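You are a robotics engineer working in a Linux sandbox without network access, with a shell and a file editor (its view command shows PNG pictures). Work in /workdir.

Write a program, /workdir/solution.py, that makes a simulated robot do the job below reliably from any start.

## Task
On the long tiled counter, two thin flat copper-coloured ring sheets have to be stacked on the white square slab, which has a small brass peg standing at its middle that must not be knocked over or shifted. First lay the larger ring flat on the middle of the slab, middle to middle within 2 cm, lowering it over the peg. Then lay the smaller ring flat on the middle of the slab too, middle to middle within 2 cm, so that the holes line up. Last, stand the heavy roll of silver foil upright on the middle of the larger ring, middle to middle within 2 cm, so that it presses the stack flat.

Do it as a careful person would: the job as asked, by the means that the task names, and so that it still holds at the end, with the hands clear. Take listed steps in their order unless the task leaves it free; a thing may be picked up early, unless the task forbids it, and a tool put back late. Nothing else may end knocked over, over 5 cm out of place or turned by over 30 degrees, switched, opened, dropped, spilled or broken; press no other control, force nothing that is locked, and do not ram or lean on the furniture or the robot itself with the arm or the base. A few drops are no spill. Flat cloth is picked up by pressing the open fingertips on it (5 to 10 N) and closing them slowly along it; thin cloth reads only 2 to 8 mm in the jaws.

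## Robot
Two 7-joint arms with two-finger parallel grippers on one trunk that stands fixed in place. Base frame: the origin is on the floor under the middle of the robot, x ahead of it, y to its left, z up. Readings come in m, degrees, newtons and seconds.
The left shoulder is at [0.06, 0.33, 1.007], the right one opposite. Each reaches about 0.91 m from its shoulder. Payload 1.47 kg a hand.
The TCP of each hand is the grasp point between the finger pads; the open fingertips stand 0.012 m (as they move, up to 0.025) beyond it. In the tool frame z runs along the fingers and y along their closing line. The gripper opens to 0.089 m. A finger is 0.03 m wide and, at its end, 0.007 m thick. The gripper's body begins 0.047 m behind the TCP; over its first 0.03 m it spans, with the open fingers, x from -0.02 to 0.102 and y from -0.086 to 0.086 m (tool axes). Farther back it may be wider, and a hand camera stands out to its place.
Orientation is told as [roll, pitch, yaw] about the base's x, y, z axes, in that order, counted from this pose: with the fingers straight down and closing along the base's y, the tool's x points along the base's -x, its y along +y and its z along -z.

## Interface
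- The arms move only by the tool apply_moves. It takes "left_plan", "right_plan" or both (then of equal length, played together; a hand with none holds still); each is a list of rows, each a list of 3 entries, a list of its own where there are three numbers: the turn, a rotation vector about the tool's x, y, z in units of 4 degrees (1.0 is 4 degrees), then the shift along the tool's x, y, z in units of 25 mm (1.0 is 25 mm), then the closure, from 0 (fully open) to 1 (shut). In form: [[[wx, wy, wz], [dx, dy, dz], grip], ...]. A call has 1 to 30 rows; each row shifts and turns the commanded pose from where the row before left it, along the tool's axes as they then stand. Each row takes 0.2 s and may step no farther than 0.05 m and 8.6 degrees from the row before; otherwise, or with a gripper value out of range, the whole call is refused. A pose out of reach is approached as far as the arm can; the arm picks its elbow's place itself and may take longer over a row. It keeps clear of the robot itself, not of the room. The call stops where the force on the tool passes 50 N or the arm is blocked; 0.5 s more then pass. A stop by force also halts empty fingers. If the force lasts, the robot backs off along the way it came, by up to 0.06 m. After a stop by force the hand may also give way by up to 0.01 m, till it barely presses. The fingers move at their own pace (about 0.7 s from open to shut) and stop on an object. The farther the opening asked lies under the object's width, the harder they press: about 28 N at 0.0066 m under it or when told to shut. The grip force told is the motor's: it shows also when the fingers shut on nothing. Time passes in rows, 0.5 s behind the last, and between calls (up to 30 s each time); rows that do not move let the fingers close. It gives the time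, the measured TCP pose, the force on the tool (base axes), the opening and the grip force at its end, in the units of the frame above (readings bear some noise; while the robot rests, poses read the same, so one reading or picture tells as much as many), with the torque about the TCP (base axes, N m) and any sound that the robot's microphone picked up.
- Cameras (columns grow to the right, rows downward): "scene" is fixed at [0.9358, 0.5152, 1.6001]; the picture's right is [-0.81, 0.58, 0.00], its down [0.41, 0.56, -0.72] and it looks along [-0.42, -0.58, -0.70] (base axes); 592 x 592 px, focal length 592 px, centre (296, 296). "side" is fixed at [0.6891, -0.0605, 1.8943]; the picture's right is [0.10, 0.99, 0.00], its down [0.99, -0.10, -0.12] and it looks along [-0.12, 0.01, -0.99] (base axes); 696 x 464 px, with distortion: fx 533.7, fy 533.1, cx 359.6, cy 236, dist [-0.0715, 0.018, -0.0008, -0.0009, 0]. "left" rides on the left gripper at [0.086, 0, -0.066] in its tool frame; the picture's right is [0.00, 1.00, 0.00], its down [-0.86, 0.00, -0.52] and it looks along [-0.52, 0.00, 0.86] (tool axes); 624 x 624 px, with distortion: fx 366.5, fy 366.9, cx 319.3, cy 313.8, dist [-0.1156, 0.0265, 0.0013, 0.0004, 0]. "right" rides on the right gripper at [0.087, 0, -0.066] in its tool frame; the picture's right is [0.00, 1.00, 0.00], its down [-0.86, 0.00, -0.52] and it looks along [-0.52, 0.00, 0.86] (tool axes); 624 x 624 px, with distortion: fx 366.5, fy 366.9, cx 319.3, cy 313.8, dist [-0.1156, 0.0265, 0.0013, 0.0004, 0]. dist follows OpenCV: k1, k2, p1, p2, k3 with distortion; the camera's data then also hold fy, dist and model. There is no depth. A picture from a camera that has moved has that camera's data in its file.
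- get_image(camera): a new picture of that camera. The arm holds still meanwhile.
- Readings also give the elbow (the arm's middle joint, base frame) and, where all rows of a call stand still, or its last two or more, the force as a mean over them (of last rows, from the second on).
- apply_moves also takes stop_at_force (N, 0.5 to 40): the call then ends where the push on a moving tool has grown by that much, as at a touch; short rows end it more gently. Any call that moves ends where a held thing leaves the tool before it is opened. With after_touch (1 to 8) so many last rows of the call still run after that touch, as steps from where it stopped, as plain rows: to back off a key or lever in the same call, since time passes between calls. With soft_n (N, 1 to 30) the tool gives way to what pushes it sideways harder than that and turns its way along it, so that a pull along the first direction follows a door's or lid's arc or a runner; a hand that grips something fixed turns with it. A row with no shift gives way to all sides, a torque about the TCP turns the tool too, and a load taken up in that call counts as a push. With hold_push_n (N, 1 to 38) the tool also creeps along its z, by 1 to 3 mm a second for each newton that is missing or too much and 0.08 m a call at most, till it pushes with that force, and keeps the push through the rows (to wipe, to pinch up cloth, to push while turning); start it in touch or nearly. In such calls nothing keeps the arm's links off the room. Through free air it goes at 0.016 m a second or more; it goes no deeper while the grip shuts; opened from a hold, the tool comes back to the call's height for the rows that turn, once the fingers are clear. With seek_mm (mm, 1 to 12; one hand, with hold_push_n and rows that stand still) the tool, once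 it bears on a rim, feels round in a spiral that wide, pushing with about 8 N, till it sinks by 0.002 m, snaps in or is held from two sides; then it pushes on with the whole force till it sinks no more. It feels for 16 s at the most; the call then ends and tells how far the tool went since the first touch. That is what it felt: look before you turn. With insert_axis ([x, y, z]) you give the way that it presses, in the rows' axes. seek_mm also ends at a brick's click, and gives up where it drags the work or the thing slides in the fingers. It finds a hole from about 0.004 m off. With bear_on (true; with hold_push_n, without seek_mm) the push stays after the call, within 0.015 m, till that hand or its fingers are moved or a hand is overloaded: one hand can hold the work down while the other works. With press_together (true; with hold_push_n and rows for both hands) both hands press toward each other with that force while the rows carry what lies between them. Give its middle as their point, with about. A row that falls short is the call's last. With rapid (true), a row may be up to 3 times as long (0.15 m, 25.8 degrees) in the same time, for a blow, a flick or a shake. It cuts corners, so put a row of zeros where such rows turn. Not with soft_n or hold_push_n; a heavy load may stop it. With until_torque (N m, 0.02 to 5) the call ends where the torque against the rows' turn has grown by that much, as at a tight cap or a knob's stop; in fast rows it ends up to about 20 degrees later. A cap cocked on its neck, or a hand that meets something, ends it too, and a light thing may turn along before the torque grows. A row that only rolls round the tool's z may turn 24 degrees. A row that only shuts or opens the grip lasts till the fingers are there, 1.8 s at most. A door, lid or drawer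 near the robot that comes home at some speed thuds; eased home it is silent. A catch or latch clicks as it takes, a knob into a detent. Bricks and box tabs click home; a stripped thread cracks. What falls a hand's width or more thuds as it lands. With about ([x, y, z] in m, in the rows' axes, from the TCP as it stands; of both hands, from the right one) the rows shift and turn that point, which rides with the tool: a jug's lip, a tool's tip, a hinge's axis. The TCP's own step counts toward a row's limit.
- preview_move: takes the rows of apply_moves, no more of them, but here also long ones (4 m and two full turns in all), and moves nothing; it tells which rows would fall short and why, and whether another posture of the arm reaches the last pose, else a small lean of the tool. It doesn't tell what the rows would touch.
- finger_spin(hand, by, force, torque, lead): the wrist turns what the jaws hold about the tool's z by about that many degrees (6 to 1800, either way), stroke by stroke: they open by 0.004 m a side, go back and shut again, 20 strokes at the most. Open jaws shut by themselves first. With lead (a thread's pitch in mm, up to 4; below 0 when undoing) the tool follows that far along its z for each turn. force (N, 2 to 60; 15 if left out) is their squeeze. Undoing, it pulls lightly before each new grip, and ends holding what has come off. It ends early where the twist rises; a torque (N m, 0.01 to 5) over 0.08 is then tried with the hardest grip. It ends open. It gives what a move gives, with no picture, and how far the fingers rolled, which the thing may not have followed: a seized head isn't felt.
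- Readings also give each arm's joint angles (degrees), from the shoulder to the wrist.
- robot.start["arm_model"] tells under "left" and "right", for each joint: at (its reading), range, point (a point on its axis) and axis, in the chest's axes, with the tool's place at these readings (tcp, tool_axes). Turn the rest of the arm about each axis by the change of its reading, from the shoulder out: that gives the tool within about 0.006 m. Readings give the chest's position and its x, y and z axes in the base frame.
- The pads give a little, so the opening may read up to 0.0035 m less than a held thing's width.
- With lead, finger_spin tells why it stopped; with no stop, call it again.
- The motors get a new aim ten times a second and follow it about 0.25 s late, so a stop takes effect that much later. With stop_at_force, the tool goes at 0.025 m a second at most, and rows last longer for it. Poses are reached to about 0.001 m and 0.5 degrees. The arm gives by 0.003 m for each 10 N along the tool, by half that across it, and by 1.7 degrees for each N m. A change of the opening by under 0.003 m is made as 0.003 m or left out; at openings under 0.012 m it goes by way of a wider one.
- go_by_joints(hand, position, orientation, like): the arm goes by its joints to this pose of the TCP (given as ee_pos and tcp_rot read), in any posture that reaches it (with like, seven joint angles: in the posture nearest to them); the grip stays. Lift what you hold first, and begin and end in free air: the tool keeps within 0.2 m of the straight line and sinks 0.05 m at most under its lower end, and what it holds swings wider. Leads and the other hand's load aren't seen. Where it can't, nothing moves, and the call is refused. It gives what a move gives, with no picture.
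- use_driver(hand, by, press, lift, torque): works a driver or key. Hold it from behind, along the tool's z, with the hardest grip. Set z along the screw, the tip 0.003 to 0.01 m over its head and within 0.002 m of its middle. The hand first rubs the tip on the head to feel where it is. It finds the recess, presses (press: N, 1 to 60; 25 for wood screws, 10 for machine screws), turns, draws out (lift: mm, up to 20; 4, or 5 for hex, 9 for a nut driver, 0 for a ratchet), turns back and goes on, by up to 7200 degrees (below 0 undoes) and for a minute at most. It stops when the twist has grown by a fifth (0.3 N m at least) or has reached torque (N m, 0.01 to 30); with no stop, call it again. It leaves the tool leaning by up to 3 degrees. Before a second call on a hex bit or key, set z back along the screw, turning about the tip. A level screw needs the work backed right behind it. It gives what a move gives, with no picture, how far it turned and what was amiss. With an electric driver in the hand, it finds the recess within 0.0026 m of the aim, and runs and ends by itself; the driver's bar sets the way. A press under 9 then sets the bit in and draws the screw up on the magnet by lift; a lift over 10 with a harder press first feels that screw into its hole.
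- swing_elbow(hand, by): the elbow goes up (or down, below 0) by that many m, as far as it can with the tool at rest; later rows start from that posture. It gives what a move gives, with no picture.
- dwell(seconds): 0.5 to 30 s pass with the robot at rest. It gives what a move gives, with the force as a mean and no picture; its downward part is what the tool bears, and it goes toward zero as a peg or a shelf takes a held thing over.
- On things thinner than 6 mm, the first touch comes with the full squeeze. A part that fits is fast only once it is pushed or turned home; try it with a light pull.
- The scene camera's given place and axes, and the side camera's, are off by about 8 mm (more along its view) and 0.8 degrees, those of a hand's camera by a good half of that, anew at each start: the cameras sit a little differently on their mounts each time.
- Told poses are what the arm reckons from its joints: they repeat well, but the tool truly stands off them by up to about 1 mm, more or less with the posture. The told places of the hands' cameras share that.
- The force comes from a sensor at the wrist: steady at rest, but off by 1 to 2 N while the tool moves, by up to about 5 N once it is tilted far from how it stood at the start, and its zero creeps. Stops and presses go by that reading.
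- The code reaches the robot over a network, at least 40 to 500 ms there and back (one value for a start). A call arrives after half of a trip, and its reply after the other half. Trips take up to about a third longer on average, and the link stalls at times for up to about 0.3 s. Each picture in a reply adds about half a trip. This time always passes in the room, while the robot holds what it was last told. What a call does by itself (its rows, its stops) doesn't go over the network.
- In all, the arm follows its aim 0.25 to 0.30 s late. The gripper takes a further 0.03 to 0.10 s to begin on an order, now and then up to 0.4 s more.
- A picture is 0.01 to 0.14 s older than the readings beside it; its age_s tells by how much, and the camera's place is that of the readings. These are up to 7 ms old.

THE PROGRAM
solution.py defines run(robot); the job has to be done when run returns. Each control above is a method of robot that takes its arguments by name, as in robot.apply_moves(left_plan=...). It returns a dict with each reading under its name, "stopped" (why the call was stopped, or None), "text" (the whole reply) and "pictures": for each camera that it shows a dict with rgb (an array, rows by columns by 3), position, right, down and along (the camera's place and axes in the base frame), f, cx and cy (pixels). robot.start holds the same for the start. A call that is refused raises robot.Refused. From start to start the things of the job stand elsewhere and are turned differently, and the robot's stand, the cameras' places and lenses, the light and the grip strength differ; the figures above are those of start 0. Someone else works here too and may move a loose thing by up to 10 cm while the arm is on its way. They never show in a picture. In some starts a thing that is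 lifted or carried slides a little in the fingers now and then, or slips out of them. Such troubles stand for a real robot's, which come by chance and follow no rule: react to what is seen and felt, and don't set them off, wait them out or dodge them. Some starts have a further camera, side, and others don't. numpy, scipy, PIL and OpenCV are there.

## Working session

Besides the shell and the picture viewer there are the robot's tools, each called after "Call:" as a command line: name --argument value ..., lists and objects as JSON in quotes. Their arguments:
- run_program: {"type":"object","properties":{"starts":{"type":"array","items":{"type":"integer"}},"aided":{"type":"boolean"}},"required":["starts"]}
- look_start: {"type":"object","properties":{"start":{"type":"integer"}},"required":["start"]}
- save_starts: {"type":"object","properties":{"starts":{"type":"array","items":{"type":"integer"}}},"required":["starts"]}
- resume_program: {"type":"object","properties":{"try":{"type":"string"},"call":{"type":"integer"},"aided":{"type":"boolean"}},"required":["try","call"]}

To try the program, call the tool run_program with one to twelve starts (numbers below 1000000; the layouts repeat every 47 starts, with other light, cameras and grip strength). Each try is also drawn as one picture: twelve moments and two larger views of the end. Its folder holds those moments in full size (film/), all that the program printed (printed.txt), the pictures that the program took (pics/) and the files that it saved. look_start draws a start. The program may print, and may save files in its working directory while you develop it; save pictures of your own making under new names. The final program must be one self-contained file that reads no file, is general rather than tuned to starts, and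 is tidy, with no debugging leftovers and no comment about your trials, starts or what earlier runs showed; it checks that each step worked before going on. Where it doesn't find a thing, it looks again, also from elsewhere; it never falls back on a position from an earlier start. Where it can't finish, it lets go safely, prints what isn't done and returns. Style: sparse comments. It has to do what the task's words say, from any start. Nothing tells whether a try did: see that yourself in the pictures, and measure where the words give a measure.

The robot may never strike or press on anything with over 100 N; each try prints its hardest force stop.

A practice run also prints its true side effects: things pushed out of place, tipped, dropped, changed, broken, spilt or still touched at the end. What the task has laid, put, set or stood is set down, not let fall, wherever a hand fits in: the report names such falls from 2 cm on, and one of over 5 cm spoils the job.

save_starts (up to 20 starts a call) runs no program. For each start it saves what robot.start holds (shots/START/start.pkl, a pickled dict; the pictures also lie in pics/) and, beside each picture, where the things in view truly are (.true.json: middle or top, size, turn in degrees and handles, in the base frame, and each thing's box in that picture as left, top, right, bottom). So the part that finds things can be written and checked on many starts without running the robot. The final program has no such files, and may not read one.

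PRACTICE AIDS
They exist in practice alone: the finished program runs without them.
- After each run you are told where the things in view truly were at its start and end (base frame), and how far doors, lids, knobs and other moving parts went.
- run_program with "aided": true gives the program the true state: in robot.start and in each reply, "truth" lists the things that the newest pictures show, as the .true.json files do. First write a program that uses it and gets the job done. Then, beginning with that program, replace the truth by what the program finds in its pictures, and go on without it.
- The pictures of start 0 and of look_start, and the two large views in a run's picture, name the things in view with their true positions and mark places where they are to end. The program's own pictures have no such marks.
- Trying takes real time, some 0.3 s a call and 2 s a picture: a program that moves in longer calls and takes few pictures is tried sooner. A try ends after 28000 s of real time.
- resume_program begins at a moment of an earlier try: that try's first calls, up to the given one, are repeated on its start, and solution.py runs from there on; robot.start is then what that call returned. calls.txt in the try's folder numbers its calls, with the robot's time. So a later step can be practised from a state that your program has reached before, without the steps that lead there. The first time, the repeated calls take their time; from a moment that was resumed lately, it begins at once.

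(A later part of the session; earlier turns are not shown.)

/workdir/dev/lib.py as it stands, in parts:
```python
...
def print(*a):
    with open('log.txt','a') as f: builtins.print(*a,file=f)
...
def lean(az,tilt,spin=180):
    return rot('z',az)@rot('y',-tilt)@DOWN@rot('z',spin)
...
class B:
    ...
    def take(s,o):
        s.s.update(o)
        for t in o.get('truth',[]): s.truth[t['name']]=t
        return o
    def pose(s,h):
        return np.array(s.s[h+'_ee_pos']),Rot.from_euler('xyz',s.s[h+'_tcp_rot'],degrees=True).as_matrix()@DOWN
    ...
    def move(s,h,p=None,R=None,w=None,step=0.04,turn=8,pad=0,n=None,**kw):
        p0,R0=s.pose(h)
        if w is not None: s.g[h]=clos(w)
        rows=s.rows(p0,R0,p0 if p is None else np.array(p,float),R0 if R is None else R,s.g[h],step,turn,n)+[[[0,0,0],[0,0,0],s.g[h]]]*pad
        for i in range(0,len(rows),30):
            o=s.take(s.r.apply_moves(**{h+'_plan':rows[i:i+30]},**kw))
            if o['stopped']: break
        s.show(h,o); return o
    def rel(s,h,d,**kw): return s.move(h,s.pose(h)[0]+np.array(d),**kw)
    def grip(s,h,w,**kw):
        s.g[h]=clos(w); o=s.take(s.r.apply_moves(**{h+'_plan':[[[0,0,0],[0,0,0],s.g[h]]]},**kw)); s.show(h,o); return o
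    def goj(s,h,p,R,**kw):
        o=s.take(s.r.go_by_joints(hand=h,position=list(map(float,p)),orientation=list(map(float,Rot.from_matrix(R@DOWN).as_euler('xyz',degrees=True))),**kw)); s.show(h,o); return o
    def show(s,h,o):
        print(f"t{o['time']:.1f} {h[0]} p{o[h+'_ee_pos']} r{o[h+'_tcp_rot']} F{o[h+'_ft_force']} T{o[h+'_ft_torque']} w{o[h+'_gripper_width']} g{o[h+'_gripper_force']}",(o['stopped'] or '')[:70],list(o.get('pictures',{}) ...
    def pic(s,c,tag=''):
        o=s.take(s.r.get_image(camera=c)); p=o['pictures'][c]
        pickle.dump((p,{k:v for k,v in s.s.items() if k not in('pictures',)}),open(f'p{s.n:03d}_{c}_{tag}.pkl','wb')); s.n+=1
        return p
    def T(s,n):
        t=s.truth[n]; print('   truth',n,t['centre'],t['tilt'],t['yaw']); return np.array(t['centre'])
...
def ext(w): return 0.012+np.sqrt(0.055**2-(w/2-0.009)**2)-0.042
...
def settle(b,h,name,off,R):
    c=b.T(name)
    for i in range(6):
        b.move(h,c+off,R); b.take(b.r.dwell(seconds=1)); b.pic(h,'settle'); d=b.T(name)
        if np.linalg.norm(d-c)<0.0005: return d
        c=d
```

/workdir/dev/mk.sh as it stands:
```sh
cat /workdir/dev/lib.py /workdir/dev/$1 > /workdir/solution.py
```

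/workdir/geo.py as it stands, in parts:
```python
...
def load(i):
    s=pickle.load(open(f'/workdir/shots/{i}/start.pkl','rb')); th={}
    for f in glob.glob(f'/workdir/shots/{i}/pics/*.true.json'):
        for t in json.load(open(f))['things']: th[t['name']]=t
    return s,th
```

```bash
cd /workdir/dev; cat > e4.py <<'E'
def run(robot):
    b=B(robot)
    h='right'
    for tilt,spin,z in [(0,90,0.995),(15,90,0.995),(15,-90,0.995),(45,180,0.97)]:
        R=lean(-20,tilt,spin); u=np.array([np.cos(np.radians(-20)),np.sin(np.radians(-20)),0])
        t=np.radians(tilt)
        hh=z-1.007+0.247*np.cos(t)-0.076*np.sin(t); rm=np.sqrt(0.6489**2-hh**2)+0.247*np.sin(t)+0.076*np.cos(t)
        P=lambda r:np.array([.06,-.33,z])+u*r
        print('---',tilt,spin,rm)
        b.goj(h,P(rm-0.1)+[0,0,0.05],R)
        for d in [-0.04,-0.02,-0.01,-0.005,0,0.005]:
            o=b.move(h,P(rm+d),R,step=0.02)
            print('   ',d,'err',np.round(b.pose(h)[0]-P(rm+d),4),o['right_joint angles'])
        b.move(h,P(rm-0.1)+[0,0,0.05],R)
E
sh mk.sh e4.py
```

```text
(no output)
```

Call:
run_program --starts '[25]' --aided true

```text
start 25: the program ran to its end; ended at 42 s after 32 calls; force stops 0; side effects: none; picture: runs/009_start25/film.png
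truly, at the start (base frame, m): large bath ring middle [0.806, 0.428, 0.891], turned -11.0 degrees; ointment slab middle [0.73, 0.239, 0.896], turned -90.0 degrees; small bath ring middle [0.71, 0.049, 0.891], turned 180.0 degrees; foil roll middle [0.548, -0.099, 0.922], turned 46.0 degrees; brass weight middle [0.73, 0.239, 0.912], turned 180.0 degrees
truly, at the end (base frame, m): large bath ring middle [0.806, 0.428, 0.891], turned -11.0 degrees; ointment slab middle [0.73, 0.239, 0.896], turned -90.0 degrees; small bath ring middle [0.71, 0.049, 0.891], turned 180.0 degrees; foil roll middle [0.548, -0.099, 0.922], turned 46.0 degrees; brass weight middle [0.73, 0.239, 0.912], turned 180.0 degrees
```

```bash
cd /workdir/runs/009_start25; cut -c1-160 log.txt | sed 's/ F\[.*g0..//'
```

```text
--- 0 90 0.6808522216211162
t1.9 r p[0.6051, -0.5297, 1.0457] r[-0.2, 0.2, -110.2]  
t3.5 r p[0.6624, -0.5481, 0.9943] r[0.2, 0.1, -110.0]  
    -0.04 err [ 0.0002  0.0011 -0.0007] [-7.5, 37.0, -20.7, 62.6, 12.5, 82.2, -96.0]
t4.6 r p[0.6822, -0.5561, 0.9951] r[-0.1, -0.5, -110.0]  
    -0.02 err [ 0.0012 -0.0001  0.0001] [-10.5, 44.9, -19.7, 49.0, 13.3, 87.9, -95.3]
t5.4 r p[0.6899, -0.5593, 0.9957] r[0.0, 0.2, -109.9]  
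    -0.01 err [-0.0005  0.0001  0.0007] [-12.4, 48.7, -18.9, 42.1, 14.3, 90.7, -95.1]
t6.5 r p[0.6952, -0.561, 0.994] r[-0.1, 0.2, -109.9]  
    -0.005 err [ 0.0001  0.0002 -0.001 ] [-13.6, 51.8, -18.4, 36.7, 14.6, 92.9, -94.6]
t7.6 r p[0.6993, -0.5633, 0.9948] r[0.1, -0.3, -110.0]  
    0 err [-0.0005 -0.0004 -0.0002] [-15.3, 56.4, -17.8, 28.0, 14.6, 96.6, -93.6]
t8.5 r p[0.7003, -0.5635, 0.9968] r[0.4, -0.3, -109.9]  
    0.005 err [-0.0042  0.0011  0.0018] [-16.6, 59.8, -17.2, 21.1, 14.7, 99.4, -93.0]
t10.2 r p[0.6063, -0.5283, 1.0447] r[0.0, 0.2, -110.0]  
--- 15 90 0.7523655296006975
t11.4 r p[0.6732, -0.5534, 1.0448] r[14.7, 0.1, -110.0]  
t12.9 r p[0.729, -0.573, 0.9962] r[15.3, -0.2, -110.0]  
    -0.04 err [-0.0004  0.0006  0.0012] [-22.1, 38.2, 3.6, 63.0, -2.8, 63.5, -88.7]
t14.0 r p[0.7488, -0.5815, 0.9942] r[14.9, 0.3, -110.0]  
    -0.02 err [ 0.0006 -0.001  -0.0008] [-21.9, 46.2, 3.7, 49.8, -2.5, 69.2, -89.1]
t14.8 r p[0.7568, -0.5832, 0.9955] r[15.0, -0.2, -110.0]  
    -0.01 err [-0.0008  0.0007  0.0005] [-21.3, 50.1, 3.3, 42.9, -3.1, 72.1, -89.0]
t15.7 r p[0.7635, -0.5857, 0.995] r[15.0, -0.2, -110.0]  
    -0.005 err [ 0.0012 -0.0001  0.    ] [-21.0, 54.7, 3.3, 34.9, -3.1, 75.5, -89.1]
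t16.6 r p[0.7661, -0.5876, 0.9952] r[15.0, 0.3, -110.0]  
    0 err [-0.0009 -0.0003  0.0002] [-21.1, 58.1, 3.4, 28.7, -2.7, 78.2, -89.4]
t17.5 r p[0.7671, -0.5882, 0.9938] r[15.0, 0.3, -110.0]  
    0.005 err [-0.0046  0.0008 -0.0012] [-20.8, 60.9, 2.8, 23.9, -2.3, 80.2, -89.6]
t19.1 r p[0.6731, -0.5526, 1.0452] r[15.2, -0.4, -110.0]  
--- 15 -90 0.7523655296006975
t23.3 r p[0.673, -0.5529, 1.0449] r[-14.8, 0.0, 69.9]  
t24.8 r p[0.7294, -0.5742, 0.9951] r[-15.0, 0.1, 70.0]  
    -0.04 err [-0.     -0.0006  0.0001] [-0.6, 42.9, -34.2, 61.2, 25.5, 67.1, 78.7]
t25.8 r p[0.7482, -0.5796, 0.9952] r[-15.0, 0.1, 70.0]  
    -0.02 err [0.     0.0009 0.0002] [-4.9, 49.2, -32.7, 49.7, 26.5, 71.6, 80.3]
t26.8 r p[0.7578, -0.584, 0.9952] r[-15.1, -0.4, 70.1]  
    -0.01 err [ 0.0002 -0.0001  0.0002] [-8.1, 53.3, -31.5, 41.5, 27.4, 74.8, 81.3]
t27.7 r p[0.7624, -0.5856, 0.9954] r[-15.2, 0.2, 70.1]  
    -0.005 err [0.0001 0.     0.0004] [-9.6, 56.0, -31.1, 36.3, 27.2, 76.7, 82.3]
t28.8 r p[0.7662, -0.5876, 0.9943] r[-14.9, 0.2, 70.0]  
    0 err [-0.0008 -0.0003 -0.0007] [-14.0, 61.7, -27.7, 24.3, 25.5, 81.5, 84.8]
t29.7 r p[0.7675, -0.5878, 0.9946] r[-15.1, 0.1, 70.1]  
    0.005 err [-0.0042  0.0012 -0.0004] [-14.7, 62.1, -26.0, 23.2, 24.1, 81.6, 85.2]
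t31.4 r p[0.6735, -0.5522, 1.0454] r[-15.1, 0.0, 69.7]  
--- 45 180 0.8718466844391215
t33.4 r p[0.7858, -0.5934, 1.0205] r[0.0, 45.1, 160.2]  
t35.0 r p[0.8411, -0.6149, 0.9689] r[-0.3, 44.8, 159.6]  
    -0.04 err [-0.0006 -0.0004 -0.0011] [-33.1, 52.3, 21.4, 61.8, -30.2, 24.8, 16.4]
t36.1 r p[0.8607, -0.6209, 0.97] r[0.4, 45.1, 160.1]  
    -0.02 err [0.0002 0.0004 0.    ] [-30.4, 58.9, 21.5, 50.0, -29.2, 29.4, 13.4]
t37.0 r p[0.8696, -0.6251, 0.971] r[-0.4, 45.2, 160.1]  
    -0.01 err [-0.0003 -0.0003  0.001 ] [-29.3, 63.3, 22.7, 42.0, -27.8, 32.5, 10.2]
t38.0 r p[0.8742, -0.6269, 0.9689] r[0.4, 44.7, 160.1]  
    -0.005 err [-0.0004 -0.0004 -0.0011] [-27.2, 67.0, 22.1, 34.6, -27.4, 36.2, 9.2]
t38.9 r p[0.8788, -0.6289, 0.9713] r[-0.3, 45.2, 159.8]  
    0 err [-0.0005 -0.0007  0.0013] [-24.6, 73.1, 22.1, 23.0, -25.0, 40.4, 5.8]
t39.8 r p[0.879, -0.6288, 0.9708] r[-0.3, 45.3, 159.8]  
    0.005 err [-0.005   0.0011  0.0008] [-24.1, 74.2, 21.9, 20.8, -24.6, 41.2, 5.3]
t41.4 r p[0.7854, -0.5936, 1.02] r[0.2, 44.9, 160.3]  
```

```bash
cd /workdir/dev; cat > e5.py <<'E'
def run(robot):
    b=B(robot)
    for h,name,az,wr,off in [('left','large bath ring',0,0.023,0.0385),('right','small bath ring',20,0.072,0)]:
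        c=b.T(name)
        b.goj(h,c+[-0.05,0,0.15],lean(az,20))
        c=settle(b,h,name,np.array([0,0,0.09]),lean(az,20))
        for tilt in [0,10,20,30,45]:
            c=b.T(name)
            print('---',tilt)
            t=np.radians(tilt); R=lean(az,tilt); x,y,z=R.T
            u=np.cross(y,[0,0,1.]); u*=np.sign(u@x)
            w=wr+0.007
            b.grip(h,w)
            u0=min(0.015*np.cos(t),0.0009/max(np.tan(t),1e-6))
            low=np.array([c[0],c[1],0.89])-u*u0+y*off
            p=low+0.015*x-ext(w)*z
            b.move(h,p+[0,0,0.03],R); b.move(h,p+[0,0,0.006],R,step=0.006)
            b.move(h,p-[0,0,0.004],R,step=0.002,stop_at_force=3)
            print('touch err',np.round(b.pose(h)[0]-p,4))
            b.grip(h,0.0)
            b.pic(h,f'grip{tilt}'); b.T(name)
            b.rel(h,[0,0,0.03],step=0.006)
            b.rel(h,[-0.1,0.05,0],step=0.03)
            b.rel(h,[0.1,-0.05,0],step=0.03)
            o=b.take(robot.dwell(seconds=5)); b.show(h,o)
            b.pic(h,f'up{tilt}'); b.T(name)
            b.rel(h,[0,0,-0.04],step=0.002,stop_at_force=3)
            b.grip(h,wr+0.006)
            b.rel(h,[0,0,0.04],step=0.005)
            b.pic(h,'down'); b.T(name)
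        b.rel(h,[-0.2,0,0.15])
E
sh mk.sh e5.py
```

```text
(no output)
```

Call:
run_program --starts '[24]' --aided true

```text
start 24: the program ran to its end; ended at 258 s after 160 calls; force stops 0; side effects: none; picture: runs/010_start24/film.png
truly, at the start (base frame, m): large bath ring middle [0.51, 0.428, 0.891], turned -67.0 degrees; ointment slab middle [0.68, 0.238, 0.896], turned -90.0 degrees; small bath ring middle [0.66, 0.048, 0.891], turned 180.0 degrees; foil roll middle [0.677, -0.113, 0.922], turned 36.0 degrees; brass weight middle [0.68, 0.238, 0.912], turned 180.0 degrees
truly, at the end (base frame, m): large bath ring middle [0.511, 0.412, 0.891], turned -69.0 degrees; ointment slab middle [0.68, 0.238, 0.896], turned -90.0 degrees; small bath ring middle [0.474, 0.132, 0.891], turned 179.0 degrees; foil roll middle [0.677, -0.113, 0.922], turned 36.0 degrees; brass weight middle [0.68, 0.238, 0.912], turned 180.0 degrees
```

```bash
cd /workdir/runs/010_start24; grep -A9 -e 'touch err' -e '^---' log.txt | awk '/^---/{print;n=0;next} /touch/{print;k=0;on=1;next} on{k++; if(k==1||k==2||k==6||k==7)print; if(k>8)on=0}' | cut -c1-130 | sed 's/ T\[[^]]*\]//; s/truth.*ring//'
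```

```text
--- 0
touch err [ 0.0003 -0.0003  0.0038]
t12.1 l p[0.5102, 0.3892, 0.9185] r[0.0, 0.2, 179.9] F[0.0, 0.0, 0.0] w0.0 g19.8  
    [0.51, 0.427, 0.891] 0 -67.0
t22.3 l p[0.5101, 0.3895, 0.9484] r[-0.3, 0.1, 180.0] F[0.0, -0.1, 0.0] w0.0 g19.8  
    [0.51, 0.427, 0.891] 0 -67.0
--- 10
touch err [-0.0008 -0.0003  0.0006]
t36.3 l p[0.5136, 0.3823, 0.9178] r[-0.1, 10.2, 179.7] F[-0.4, -0.3, 0.4] w0.0204 g23.8  
    [0.51, 0.418, 0.891] 0 -66.0
t46.4 l p[0.5144, 0.382, 0.9466] r[-0.1, 10.2, 179.7] F[-0.2, -0.3, -0.2] w0.0 g19.6  
    [0.511, 0.417, 0.891] 0 -67.0
--- 20
touch err [-0.0003 -0.0004  0.0006]
t59.6 l p[0.5128, 0.3761, 0.9192] r[-0.2, 20.2, -179.8] F[-0.5, -0.2, 0.9] w0.0204 g23.9  
    [0.51, 0.411, 0.891] 0 -66.0
t69.8 l p[0.513, 0.3767, 0.9486] r[-0.1, 20.2, -179.8] F[-0.4, -0.3, -0.9] w0.0204 g24.0  
    [0.511, 0.412, 0.921] 0 -66.0
--- 30
touch err [-0.0005 -0.0002  0.0004]
t83.5 l p[0.5086, 0.3724, 0.9195] r[-0.1, 30.1, -180.0] F[-0.7, 0.0, 0.8] w0.0204 g23.7  
    [0.51, 0.407, 0.891] 0 -66.0
t94.2 l p[0.5089, 0.3719, 0.9495] r[-0.3, 30.1, 179.9] F[-0.4, -0.5, 0.1] w0.0 g19.9  
    [0.512, 0.414, 0.891] 0 -69.0
--- 45
touch err [0.0006 0.0006 0.0005]
t104.4 l p[0.5039, 0.3755, 0.919] r[-0.2, 44.8, 180.0] F[-1.0, -0.1, 0.9] w0.0204 g23.3  
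    [0.512, 0.41, 0.891] 0 -69.0
t115.4 l p[0.5042, 0.3766, 0.949] r[0.1, 45.3, -179.9] F[-0.7, -0.3, -1.2] w0.0204 g24.4  
    [0.512, 0.411, 0.922] 1 -69.0
--- 0
touch err [-0.0004 -0.001   0.0007]
t141.0 r p[0.6594, 0.048, 0.9102] r[-0.1, 0.4, -160.1] F[1.3, 0.7, 4.3] w0.0668 g23.6  
    [0.66, 0.048, 0.891] 0 177.0
t151.1 r p[0.657, 0.0461, 0.9156] r[-0.1, 0.1, -160.1] F[-0.1, 0.3, -0.8] w0.0668 g24.0  
    [0.658, 0.046, 0.897] 0 177.0
--- 10
touch err [-0.      0.      0.0008]
t162.7 r p[0.666, 0.0487, 0.9125] r[-0.1, 10.6, -160.2] F[0.8, 1.2, 4.5] w0.0665 g23.1  
    [0.659, 0.045, 0.891] 0 177.0
t173.2 r p[0.6652, 0.0478, 0.9391] r[0.0, 10.4, -160.2] F[-0.2, 0.1, -1.0] w0.0665 g24.0  
    [0.659, 0.045, 0.918] 0 177.0
--- 20
touch err [-0.0003  0.0004  0.0008]
t187.6 r p[0.6662, 0.0486, 0.914] r[-0.2, 20.4, -160.4] F[-1.2, 0.3, 3.1] w0.0665 g23.7  
    [0.66, 0.046, 0.892] 0 177.0
t198.2 r p[0.6651, 0.0485, 0.9413] r[-0.2, 20.3, -160.4] F[-0.2, 0.7, -0.9] w0.0 g17.6  
    [0.572, 0.088, 0.891] 0 177.0
--- 30
touch err [-0.0005 -0.0004  0.0008]
t212.9 r p[0.5756, 0.089, 0.9149] r[-0.1, 30.3, -160.0] F[-1.1, -0.2, 3.2] w0.0665 g23.6  
    [0.573, 0.087, 0.892] 0 177.0
t223.4 r p[0.5755, 0.0888, 0.9419] r[-0.1, 30.2, -160.0] F[-0.5, 1.0, -1.8] w0.0665 g23.9  
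    [0.572, 0.087, 0.918] 0 177.0
--- 45
touch err [ 0.0003 -0.0002  0.0006]
t237.7 r p[0.5708, 0.0863, 0.9146] r[0.0, 45.1, -159.8] F[-1.0, 0.1, 2.4] w0.0665 g23.6  
    [0.572, 0.086, 0.892] 0 177.0
t248.3 r p[0.5713, 0.0861, 0.9433] r[-0.3, 44.6, -160.1] F[-0.6, 0.9, -1.3] w0.0 g19.7  
    [0.474, 0.132, 0.891] 0 179.0
```

```bash
cd /workdir/runs/010_start24; sed -n '/--- 10/,/--- 20/p;/--- 30/,/--- 45/p' log.txt | cut -c1-190 | sed 's/ T\[[^]]*\]//; s/truth.*ring//' | head -44; echo; tac log.txt | sed -n '1,/--- 45/p' | tac | cut -c1-190 | sed 's/ T\[[^]]*\]//; s/truth.*ring//'
cat > /workdir/dev/mp.py <<'E'
import sys,pickle,glob,cv2,numpy as np
fs=[f for a in sys.argv[3:] for f in sorted(glob.glob(a))]; cols=int(sys.argv[1]); sz=int(sys.argv[2]); ims=[]
for f in fs:
    im=pickle.load(open(f,'rb'))[0]['rgb'][...,::-1] if f.endswith('pkl') else cv2.imread(f)
    k=sz/max(im.shape[:2]); im=cv2.resize(im,None,fx=k,fy=k,interpolation=cv2.INTER_AREA)
    o=np.zeros((sz,sz,3),np.uint8); o[:im.shape[0],:im.shape[1]]=im[:sz,:sz]
    cv2.putText(o,f.split('/')[-1][:-4],(5,15),0,0.5,(0,0,255),1); ims.append(o)
while len(ims)%cols: ims.append(np.zeros_like(ims[0]))
cv2.imwrite('/tmp/m.png',np.vstack([np.hstack(ims[i:i+cols]) for i in range(0,len(ims),cols)]))
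E
python3 /workdir/dev/mp.py 4 400 '*grip10*' '*grip30*' '*left_up20*' '*left_up45*' '*right_up30*' '*grip45*'
```

```text
--- 10
t31.0 l p[0.51, 0.3893, 0.9574] r[-0.3, 0.1, 179.9] F[0.1, 0.0, -0.2] w0.0287 g0.0  
t32.0 l p[0.5146, 0.383, 0.947] r[0.3, 9.9, -179.7] F[-0.1, -0.7, -0.2] w0.0287 g0.0  
t33.5 l p[0.5147, 0.3824, 0.9233] r[-0.1, 10.2, -179.8] F[-0.2, -0.2, 0.5] w0.0287 g0.1  
t35.1 l p[0.5136, 0.3822, 0.9175] r[-0.1, 10.2, 179.7] F[-0.1, -0.1, 0.5] w0.0287 g0.0 stopped in row 5 (left hand): the force on the tool changed by as much 
touch err [-0.0008 -0.0003  0.0006]
t36.3 l p[0.5136, 0.3823, 0.9178] r[-0.1, 10.2, 179.7] F[-0.4, -0.3, 0.4] w0.0204 g23.8  
    [0.51, 0.418, 0.891] 0 -66.0
t38.1 l p[0.5142, 0.382, 0.9465] r[-0.1, 10.2, 179.7] F[-0.3, -0.1, 0.1] w0.0 g19.3 stopped in row 6 (left hand): the held thing left the tool; the comman 
t39.5 l p[0.4133, 0.4323, 0.9467] r[0.1, 10.3, 179.7] F[0.0, -0.5, 0.0] w0.0 g18.4  
t40.9 l p[0.5149, 0.3829, 0.9465] r[-0.1, 10.0, 179.7] F[-0.3, -0.5, 0.2] w0.0 g19.2  
t46.4 l p[0.5144, 0.382, 0.9466] r[-0.1, 10.2, 179.7] F[-0.2, -0.3, -0.2] w0.0 g19.6  
    [0.511, 0.417, 0.891] 0 -67.0
t50.3 l p[0.5153, 0.3822, 0.9201] r[-0.1, 10.2, 179.7] F[-0.3, -0.1, 0.5] w0.0 g18.1 stopped in row 16 (left hand): the force on the tool changed by as muc 
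t51.3 l p[0.5152, 0.3821, 0.92] r[-0.1, 10.2, 179.7] F[0.0, 0.0, 0.3] w0.0287 g0.2  
t53.7 l p[0.515, 0.3821, 0.9606] r[0.0, 10.2, 179.7] F[-0.5, -0.4, -0.3] w0.0287 g0.1  
    [0.51, 0.415, 0.891] 0 -66.0
    [0.51, 0.415, 0.891] 0 -66.0
--- 20
--- 30
t78.3 l p[0.5123, 0.3771, 0.9587] r[-0.2, 20.2, -179.8] F[-0.3, -0.3, -0.1] w0.0287 g0.1  
t79.3 l p[0.5094, 0.3725, 0.9498] r[0.4, 29.8, -179.7] F[-0.8, -0.3, -0.1] w0.0287 g0.0  
t80.9 l p[0.5096, 0.3719, 0.9246] r[-0.1, 30.1, 179.5] F[-0.4, -0.2, 0.1] w0.0287 g0.0  
t82.5 l p[0.5086, 0.3723, 0.9193] r[-0.1, 30.1, -180.0] F[-0.8, -0.3, 0.8] w0.0287 g0.3 stopped in row 5 (left hand): the force on the tool changed by as much 
touch err [-0.0005 -0.0002  0.0004]
t83.5 l p[0.5086, 0.3724, 0.9195] r[-0.1, 30.1, -180.0] F[-0.7, 0.0, 0.8] w0.0204 g23.7  
    [0.51, 0.407, 0.891] 0 -66.0
t85.3 l p[0.5088, 0.3724, 0.9492] r[0.1, 30.0, -179.9] F[-0.7, -0.5, -1.1] w0.0204 g23.4  
t86.9 l p[0.4092, 0.4221, 0.949] r[-0.1, 30.0, 180.0] F[-0.7, -0.1, -1.1] w0.0204 g24.2  
t88.6 l p[0.509, 0.3718, 0.9495] r[-0.3, 30.1, 179.9] F[-0.8, -0.3, -0.2] w0.0 g18.9 stopped in row 4 (left hand): the held thing left the tool; the comman 
t94.2 l p[0.5089, 0.3719, 0.9495] r[-0.3, 30.1, 179.9] F[-0.4, -0.5, 0.1] w0.0 g19.9  
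    [0.512, 0.414, 0.891] 0 -69.0
t94.8 l p[0.5089, 0.3721, 0.9485] r[-0.3, 30.1, 179.9] F[-0.7, -0.4, -0.1] w0.0 g19.4 stopped in row 1 (left hand): the held thing left the tool; the comman 
t95.8 l p[0.5089, 0.372, 0.9485] r[-0.3, 30.1, 179.9] F[-0.4, -0.3, -0.1] w0.0287 g0.0  
t98.2 l p[0.5084, 0.3721, 0.9879] r[-0.2, 30.1, 179.9] F[-0.8, -0.5, -0.1] w0.0287 g0.0  
    [0.512, 0.414, 0.891] 0 -69.0
    [0.512, 0.414, 0.891] 0 -69.0
--- 45
--- 10
t156.4 r p[0.6557, 0.045, 0.9272] r[-0.2, 0.3, -160.1] F[-0.2, 0.3, -0.7] w0.078 g0.1  
t157.7 r p[0.6658, 0.0484, 0.9383] r[0.1, 9.9, -160.2] F[-0.4, 0.8, -0.6] w0.078 g0.0  
t159.3 r p[0.6656, 0.0486, 0.9137] r[0.1, 9.9, -159.6] F[0.0, 0.6, -0.2] w0.078 g0.0  
t161.0 r p[0.6655, 0.0484, 0.9089] r[-0.1, 10.3, -160.2] F[-0.5, 0.7, 0.8] w0.078 g0.3 stopped in row 5 (right hand): the force on the tool changed by as muc 
touch err [-0.      0.      0.0008]

--- 45
t231.8 r p[0.5747, 0.0884, 0.9543] r[0.0, 30.2, -159.9] F[-0.4, 0.8, -0.9] w0.0775 g0.0  
t232.9 r p[0.5707, 0.0868, 0.9423] r[0.1, 45.1, -160.0] F[-0.4, 1.2, -1.3] w0.0775 g0.2  
t234.5 r p[0.5698, 0.0869, 0.917] r[0.2, 45.1, -160.0] F[-0.1, 1.1, -1.1] w0.0775 g0.1  
t236.1 r p[0.5709, 0.0863, 0.9124] r[-0.1, 44.9, -160.1] F[-0.5, 1.1, -0.3] w0.0775 g0.0 stopped in row 5 (right hand): the force on the tool changed by as muc 
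touch err [ 0.0003 -0.0002  0.0006]
t237.7 r p[0.5708, 0.0863, 0.9146] r[0.0, 45.1, -159.8] F[-1.0, 0.1, 2.4] w0.0665 g23.6  
    [0.572, 0.086, 0.892] 0 177.0
t239.6 r p[0.5706, 0.0863, 0.9419] r[0.0, 45.0, -159.8] F[-0.6, 1.0, -1.9] w0.0665 g24.0  
t241.4 r p[0.4717, 0.1361, 0.9432] r[-0.3, 44.6, -160.2] F[0.1, 1.0, -0.6] w0.0 g19.4 stopped in row 4 (right hand): the held thing left the tool; the comma 
t242.8 r p[0.5711, 0.0869, 0.9434] r[-0.2, 44.6, -160.0] F[-0.4, 1.1, -1.1] w0.0 g19.5  
t248.3 r p[0.5713, 0.0861, 0.9433] r[-0.3, 44.6, -160.1] F[-0.6, 0.9, -1.3] w0.0 g19.7  
    [0.474, 0.132, 0.891] 0 179.0
t252.2 r p[0.5723, 0.0866, 0.9181] r[-0.2, 44.6, -160.1] F[-0.5, 0.9, -0.7] w0.0 g18.6 stopped in row 16 (right hand): the force on the tool changed by as mu 
t253.6 r p[0.5723, 0.0863, 0.9177] r[-0.2, 44.6, -160.1] F[-0.1, 1.2, -1.2] w0.0775 g0.1  
t256.0 r p[0.5721, 0.0862, 0.9577] r[-0.2, 44.6, -160.1] F[-0.6, 1.0, -1.5] w0.0775 g0.1  
    [0.474, 0.132, 0.891] 0 179.0
t258.1 r p[0.3721, 0.0859, 1.1076] r[-0.3, 44.7, -160.1] F[-0.9, 0.9, -1.1] w0.0772 g0.0  
```

View /tmp/m.png

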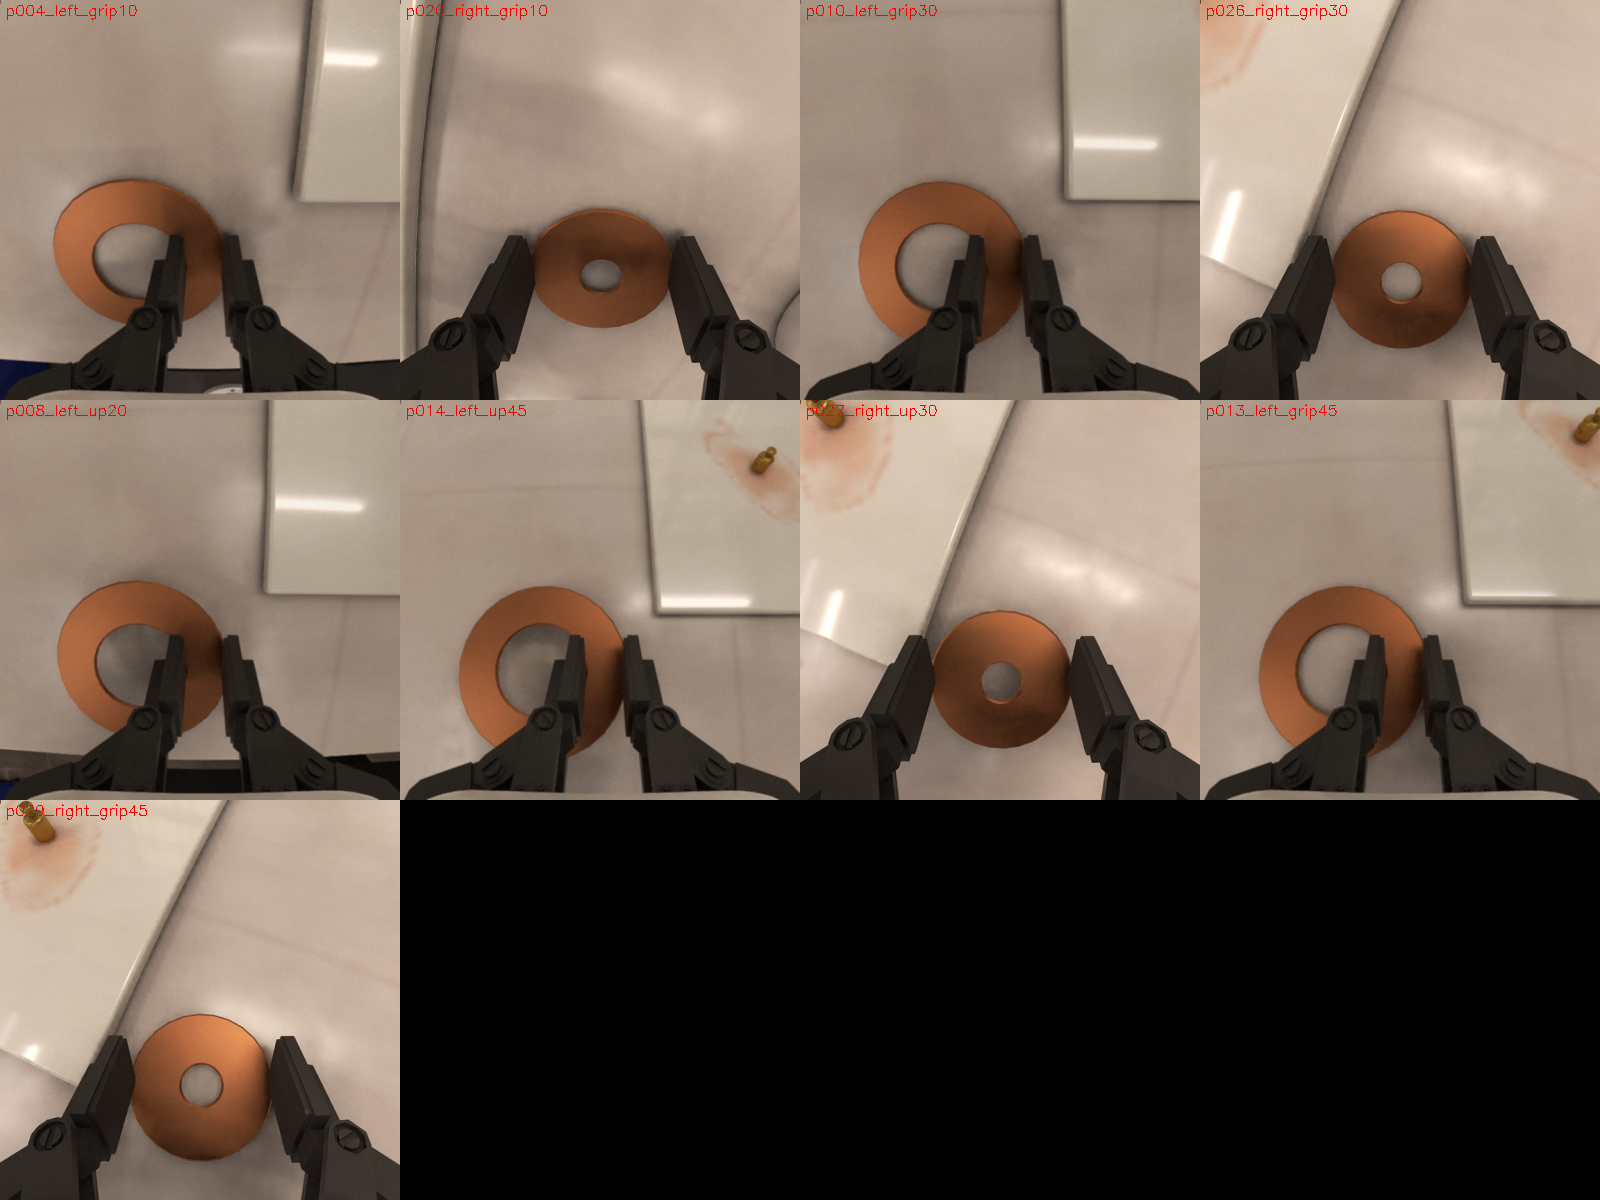

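```bash
cd /workdir/dev; cat > e5.py <<'E'
def run(robot):
    b=B(robot)
    for h,name,az,wr,off in [('left','large bath ring',0,0.023,0.0385),('right','small bath ring',20,0.072,0)]:
        c=b.T(name)
        b.goj(h,c+[-0.05,0,0.15],lean(az,20))
        c=settle(b,h,name,np.array([0,0,0.09]),lean(az,20))
        for tilt in [0,5,10,20,30,45]:
            b.pic(h); c=b.T(name)
            t=np.radians(tilt); R=lean(az,tilt); x,y,z=R.T
            u=np.cross(y,[0,0,1.]); u*=np.sign(u@x)
            w=wr+0.007; of=off
            if off and tilt<8: w=0.036; of=0.036
            b.grip(h,w)
            u0=min(0.015*np.cos(t),0.0009/max(np.tan(t),1e-6))
            low=np.array([c[0],c[1],0.89])-u*u0+y*of
            p=low+0.015*x-ext(w)*z
            b.move(h,p+[0,0,0.03],R); b.move(h,p+[0,0,0.006],R,step=0.006)
            b.move(h,p-[0,0,0.004],R,step=0.002,stop_at_force=3)
            e=np.round(b.pose(h)[0]-p,4)
            b.rel(h,[0,0,-0.001])
            o=b.grip(h,0.0); res=[o[h+'_gripper_width'],o[h+'_ft_force'][2]]
            for d,st in [([0,0,0.03],0.006),([-0.06,0.0,0],0.02),([0.06,0,0],0.02),([-0.06,0.0,0],0.02),([0.06,0,0],0.02)]:
                o=b.rel(h,d,step=st); res.append(o[h+'_gripper_width'])
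            o=b.take(robot.dwell(seconds=5)); res.append(o[h+'_gripper_width'])
            b.pic(h,f'up{tilt}'); 
            print('RES',h,tilt,e,res,b.truth[name]['centre'][2],b.truth[name]['tilt'])
            b.rel(h,[0,0,-0.04],step=0.002,stop_at_force=3)
            b.grip(h,w)
            b.rel(h,[0,0,0.04],step=0.005)
        b.rel(h,[-0.2,0,0.15])
E
sh mk.sh e5.py
```

```text
(no output)
```

Call:
run_program --starts '[8,10,27,31]' --aided true

```text
start 8: the program ran to its end; ended at 354 s after 214 calls; force stops 0; side effects: none; picture: runs/011_start8/film.png
truly, at the start (base frame, m): large bath ring middle [0.595, 0.336, 0.891], turned -21.0 degrees; ointment slab middle [0.68, 0.148, 0.896], turned -90.0 degrees; small bath ring middle [0.64, -0.157, 0.891], turned 46.0 degrees; foil roll middle [0.466, -0.11, 0.922], turned -4.0 degrees; brass weight middle [0.68, 0.148, 0.912], turned 180.0 degrees
truly, at the end (base frame, m): large bath ring middle [0.596, 0.325, 0.891], turned -22.0 degrees; ointment slab middle [0.68, 0.148, 0.896], turned -90.0 degrees; small bath ring middle [0.638, -0.159, 0.891], turned 43.0 degrees; foil roll middle [0.466, -0.11, 0.922], turned -4.0 degrees; brass weight middle [0.68, 0.148, 0.912], turned 180.0 degrees

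start 10: the program ran to its end; ended at 340 s after 214 calls; force stops 0; side effects: none; picture: runs/011_start10/film.png
truly, at the start (base frame, m): large bath ring middle [0.466, 0.169, 0.891], turned -63.0 degrees; ointment slab middle [0.68, 0.021, 0.896], turned -90.0 degrees; small bath ring middle [0.692, -0.202, 0.891], turned 7.0 degrees; foil roll middle [0.511, -0.263, 0.922], turned 118.0 degrees; brass weight middle [0.68, 0.021, 0.912], turned 180.0 degrees
truly, at the end (base frame, m): large bath ring middle [0.468, 0.157, 0.891], turned -68.0 degrees; ointment slab middle [0.68, 0.021, 0.896], turned -90.0 degrees; small bath ring middle [0.647, -0.203, 0.891], turned 3.0 degrees; foil roll middle [0.511, -0.263, 0.922], turned 118.0 degrees; brass weight middle [0.68, 0.021, 0.912], turned 180.0 degrees

start 27: the program ran to its end; ended at 354 s after 214 calls; force stops 0; side effects: none; picture: runs/011_start27/film.png
truly, at the start (base frame, m): large bath ring middle [0.458, 0.327, 0.891], turned 163.0 degrees; ointment slab middle [0.68, 0.174, 0.896], turned -90.0 degrees; small bath ring middle [0.629, -0.008, 0.891], turned 101.0 degrees; foil roll middle [0.496, -0.252, 0.922], turned 122.0 degrees; brass weight middle [0.68, 0.174, 0.912], turned 180.0 degrees
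truly, at the end (base frame, m): large bath ring middle [0.473, 0.229, 0.891], turned 161.0 degrees; ointment slab middle [0.68, 0.174, 0.896], turned -90.0 degrees; small bath ring middle [0.653, 0.027, 0.891], turned 90.0 degrees; foil roll middle [0.496, -0.252, 0.922], turned 122.0 degrees; brass weight middle [0.68, 0.174, 0.912], turned 180.0 degrees

start 31: the program ran to its end; ended at 349 s after 214 calls; force stops 0; side effects: none; picture: runs/011_start31/film.png
truly, at the start (base frame, m): large bath ring middle [0.459, 0.375, 0.891], turned 34.0 degrees; ointment slab middle [0.68, 0.17, 0.896], turned -90.0 degrees; small bath ring middle [0.533, 0.006, 0.891], turned -10.0 degrees; foil roll middle [0.626, -0.131, 0.922], turned 154.0 degrees; brass weight middle [0.68, 0.17, 0.912], turned -180.0 degrees
truly, at the end (base frame, m): large bath ring middle [0.457, 0.361, 0.891], turned 27.0 degrees; ointment slab middle [0.68, 0.17, 0.896], turned -90.0 degrees; small bath ring middle [0.532, 0.007, 0.891], turned -2.0 degrees; foil roll middle [0.626, -0.131, 0.922], turned 154.0 degrees; brass weight middle [0.68, 0.17, 0.912], turned -180.0 degrees
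```

```bash
cd /workdir/runs/; for d in $(ls -d 0* | tail -4); do echo $d; grep RES $d/log.txt; done
```

```text
011_start10
RES left 0 [-0.0002  0.0006 -0.0004] [0.0256, 4.3, 0.0256, 0.0256, 0.0256, 0.0256, 0.0256, 0.0256] 0.92 0
RES left 5 [-0.0003  0.0001 -0.0002] [0.0, 7.7, 0.0, 0.0, 0.0, 0.0, 0.0, 0.0] 0.891 0
RES left 10 [-0.0005  0.0002 -0.0004] [0.0204, 2.8, 0.0204, 0.0204, 0.0204, 0.0204, 0.0204, 0.0204] 0.92 0
RES left 20 [-0.0002 -0.0006 -0.0003] [0.0204, 3.4, 0.0204, 0.0204, 0.0204, 0.0204, 0.0204, 0.0204] 0.92 0
RES left 30 [ 0.      0.0004 -0.0002] [0.0204, 3.6, 0.0204, 0.0204, 0.0204, 0.0204, 0.0204, 0.0204] 0.92 0
RES left 45 [ 0.0007 -0.0003 -0.0005] [0.0204, 3.0, 0.0204, 0.0204, 0.0204, 0.0204, 0.0204, 0.0204] 0.92 0
RES right 0 [ 0.0001 -0.0004  0.0001] [0.0699, 5.9, 0.0699, 0.0699, 0.0699, 0.0699, 0.0699, 0.0699] 0.917 0
RES right 5 [-0.0006 -0.0004  0.0003] [0.0115, 14.7, 0.0, 0.0, 0.0, 0.0, 0.0, 0.0] 0.891 0
RES right 10 [ 0.0004 -0.0001  0.0001] [0.0672, 7.1, 0.0, 0.0, 0.0, 0.0, 0.0, 0.0] 0.891 0
RES right 20 [ 0.     -0.      0.0002] [0.0676, 6.5, 0.0, 0.0, 0.0, 0.0, 0.0, 0.0] 0.891 0
RES right 30 [-0.      0.0001 -0.0001] [0.0676, 5.9, 0.0672, 0.0672, 0.0275, 0.0, 0.0, 0.0] 0.891 0
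RES right 45 [ 0.0006 -0.001  -0.0001] [0.0672, 6.6, 0.0672, 0.0, 0.0, 0.0, 0.0, 0.0] 0.891 0
011_start27
RES left 0 [ 0.0007 -0.      0.0033] [0.0, 2.7, 0.0, 0.0, 0.0, 0.0, 0.0, 0.0] 0.891 0
RES left 5 [0.0005 0.0001 0.0003] [0.0228, 4.3, 0.0, 0.0, 0.0, 0.0, 0.0, 0.0] 0.891 0
RES left 10 [0.0002 0.0003 0.0007] [0.0207, 3.9, 0.0207, 0.0207, 0.0207, 0.0207, 0.0207, 0.0207] 0.919 0
RES left 20 [0.0005 0.0001 0.0006] [0.0204, 2.9, 0.0204, 0.0204, 0.0204, 0.0204, 0.0204, 0.0204] 0.92 0
RES left 30 [0.0007 0.0004 0.0003] [0.0204, 2.8, 0.0204, 0.0204, 0.0204, 0.0204, 0.0204, 0.0204] 0.92 0
RES left 45 [ 0.0001 -0.0003  0.0004] [0.0204, 4.0, 0.0204, 0.0204, 0.0204, 0.0204, 0.0204, 0.0204] 0.92 0
RES right 0 [-0.0003 -0.0005  0.0004] [0.0711, 5.4, 0.0711, 0.0711, 0.0711, 0.0711, 0.0711, 0.0711] 0.918 0
RES right 5 [ 0.0007 -0.0004  0.0005] [0.0033, 10.1, 0.0, 0.0, 0.0, 0.0, 0.0, 0.0] 0.891 0
RES right 10 [0.0004 0.0002 0.0005] [0.0429, 13.4, 0.0, 0.0, 0.0, 0.0, 0.0, 0.0] 0.891 0
RES right 20 [ 0.0007 -0.0004  0.0006] [0.0672, 5.3, 0.0669, 0.0669, 0.0669, 0.0669, 0.0669, 0.0] 0.891 0
RES right 30 [ 0.0003 -0.0012  0.0011] [0.0669, 3.1, 0.0669, 0.0669, 0.0669, 0.0669, 0.0669, 0.0669] 0.918 0
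RES right 45 [ 0.0002 -0.      0.0005] [0.0669, 5.7, 0.0669, 0.0669, 0.0669, 0.0669, 0.0669, 0.0669] 0.917 0
011_start31
RES left 0 [-0.0006  0.0001 -0.0002] [0.0272, 5.1, 0.0272, 0.0272, 0.0272, 0.0272, 0.0272, 0.0272] 0.92 0
RES left 5 [0.0001 0.0001 0.0001] [0.0245, 4.1, 0.0, 0.0, 0.0, 0.0, 0.0, 0.0] 0.891 0
RES left 10 [-0.0002  0.0002 -0.0001] [0.0, 6.8, 0.0, 0.0, 0.0, 0.0, 0.0, 0.0] 0.891 0
RES left 20 [ 0.0003  0.0003 -0.0002] [0.0209, 4.1, 0.0, 0.0, 0.0, 0.0, 0.0, 0.0] 0.891 0
RES left 30 [ 0.0004  0.0003 -0.0004] [0.0209, 3.4, 0.0209, 0.0209, 0.0209, 0.0209, 0.0209, 0.0203] 0.919 0
RES left 45 [ 0.0001 -0.0004 -0.0004] [0.0203, 2.9, 0.0203, 0.0203, 0.0203, 0.0203, 0.0203, 0.0203] 0.92 0
RES right 0 [-0.0001  0.0003  0.0006] [0.0664, 8.4, 0.0664, 0.0664, 0.0664, 0.0664, 0.0664, 0.0664] 0.917 0
RES right 5 [ 0.0006 -0.0004  0.0008] [0.0664, 9.2, 0.0664, 0.0664, 0.0664, 0.0664, 0.0664, 0.0664] 0.917 0
RES right 10 [ 0.0003 -0.0004  0.0004] [0.0664, 8.5, 0.0664, 0.0664, 0.0664, 0.0664, 0.0664, 0.0664] 0.917 0
RES right 20 [-0.0001 -0.0004  0.0004] [0.0664, 7.8, 0.0664, 0.0664, 0.0664, 0.0664, 0.0664, 0.0664] 0.917 0
RES right 30 [-0.0001 -0.0002  0.0004] [0.0664, 7.8, 0.0664, 0.0664, 0.0664, 0.0664, 0.0664, 0.0664] 0.917 0
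RES right 45 [ 0.0002 -0.0004  0.0003] [0.0664, 7.3, 0.0664, 0.0664, 0.0664, 0.0664, 0.0664, 0.0664] 0.918 0
011_start8
RES left 0 [-0.0002  0.0002  0.    ] [0.0252, 4.4, 0.0252, 0.0248, 0.0248, 0.0248, 0.0248, 0.0248] 0.919 0
RES left 5 [-0.0003  0.0005  0.0002] [0.0204, 4.2, 0.0204, 0.0204, 0.0204, 0.0204, 0.0204, 0.0204] 0.918 1
RES left 10 [0.0006 0.0009 0.0001] [0.0204, 3.5, 0.0204, 0.0204, 0.0204, 0.0204, 0.0204, 0.0204] 0.919 0
RES left 20 [0.     0.0002 0.0002] [0.0204, 2.5, 0.0204, 0.0204, 0.0204, 0.0204, 0.0204, 0.0204] 0.921 0
RES left 30 [-0.0001 -0.      0.0003] [0.0204, 2.7, 0.0204, 0.0204, 0.0204, 0.0204, 0.0204, 0.0204] 0.92 0
RES left 45 [0.     0.0001 0.0002] [0.0204, 2.7, 0.0204, 0.0204, 0.0204, 0.0204, 0.0204, 0.0204] 0.921 1
RES right 0 [0.0002 0.0003 0.0001] [0.0664, 7.8, 0.0664, 0.0664, 0.0664, 0.0664, 0.0664, 0.0664] 0.917 0
RES right 5 [0.0004 0.0002 0.0001] [0.0664, 7.5, 0.0664, 0.0664, 0.0664, 0.0664, 0.0664, 0.0664] 0.917 0
RES right 10 [ 0.0003 -0.0008  0.0001] [0.0664, 7.7, 0.0664, 0.0664, 0.0664, 0.0664, 0.0664, 0.0664] 0.917 0
RES right 20 [-0.0002 -0.0001  0.0001] [0.0664, 7.0, 0.0664, 0.0664, 0.0664, 0.0664, 0.0664, 0.0664] 0.917 0
RES right 30 [0.0003 0.0001 0.0002] [0.0664, 5.8, 0.0664, 0.0664, 0.0664, 0.0664, 0.0664, 0.0664] 0.917 0
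RES right 45 [-0.0005  0.0001  0.0001] [0.0664, 6.1, 0.0664, 0.0664, 0.0664, 0.0664, 0.0664, 0.0664] 0.918 0
```

```bash
cd /workdir/dev; cat > e6.py <<'E'
def run(robot):
    b=B(robot)
    for h,name,az,wr,off,trials in [('right','small bath ring',20,0.072,0,[(5,0.070),(10,0.069),(20,0.068),(10,0.070),(20,0.069),(45,0.069),(30,0.0695)]),('left','large bath ring',0,0.023,0.038,[(10,0.022),(20,0.022),(15,0.021),(45,0.0215)])]:
        c=b.T(name)
        b.goj(h,c+[-0.05,0,0.15],lean(az,20))
        c=settle(b,h,name,np.array([0,0,0.07]),lean(az,20))
        for tilt,wf in trials:
            c=b.T(name)
            t=np.radians(tilt); R=lean(az,tilt); x,y,z=R.T
            u=np.cross(y,[0,0,1.]); u*=np.sign(u@x)
            w=wr+0.007; of=off
            if off: w=0.032
            u0=min(0.015*np.cos(t),0.0009/max(np.tan(t),1e-6))
            low=np.array([c[0],c[1],0.89])-u*u0+y*of
            p=low+0.015*x-ext(w)*z
            b.move(h,p+[0,0,0.02],R,w=w+0.006); o=b.move(h,p+[0,0,0.006],R,w=w,step=0.006)
            bias=o[h+'_gripper_width']-w
            b.move(h,p-[0,0,0.004],R,step=0.002,stop_at_force=3)
            e=np.round(b.pose(h)[0]-p,4)
            if off: b.rel(h,[0,0,-0.001])
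            o=b.grip(h,wf-bias); res=[o[h+'_ft_force'][2],(o[h+'_gripper_width'],o[h+'_gripper_force'])]
            for d,st in [([0,0,0.03],0.006),([-0.06,0.0,0],0.02),([0.06,0,0],0.02)]:
                o=b.rel(h,d,step=st); res.append((o[h+'_gripper_width'],o[h+'_gripper_force']))
            b.pic(h,f'up{tilt}'); 
            print('RES',h,tilt,wf,round(bias,4),e[2],res,b.truth[name]['centre'][2],b.truth[name]['tilt'])
            b.rel(h,[0,0,-0.022]);b.rel(h,[0,0,-0.02],step=0.003,stop_at_force=3)
            b.grip(h,w)
            b.rel(h,[0,0,0.02],step=0.01)
            b.pic(h)
        b.rel(h,[-0.2,0,0.15])
E
sh mk.sh e6.py
```

```text
(no output)
```

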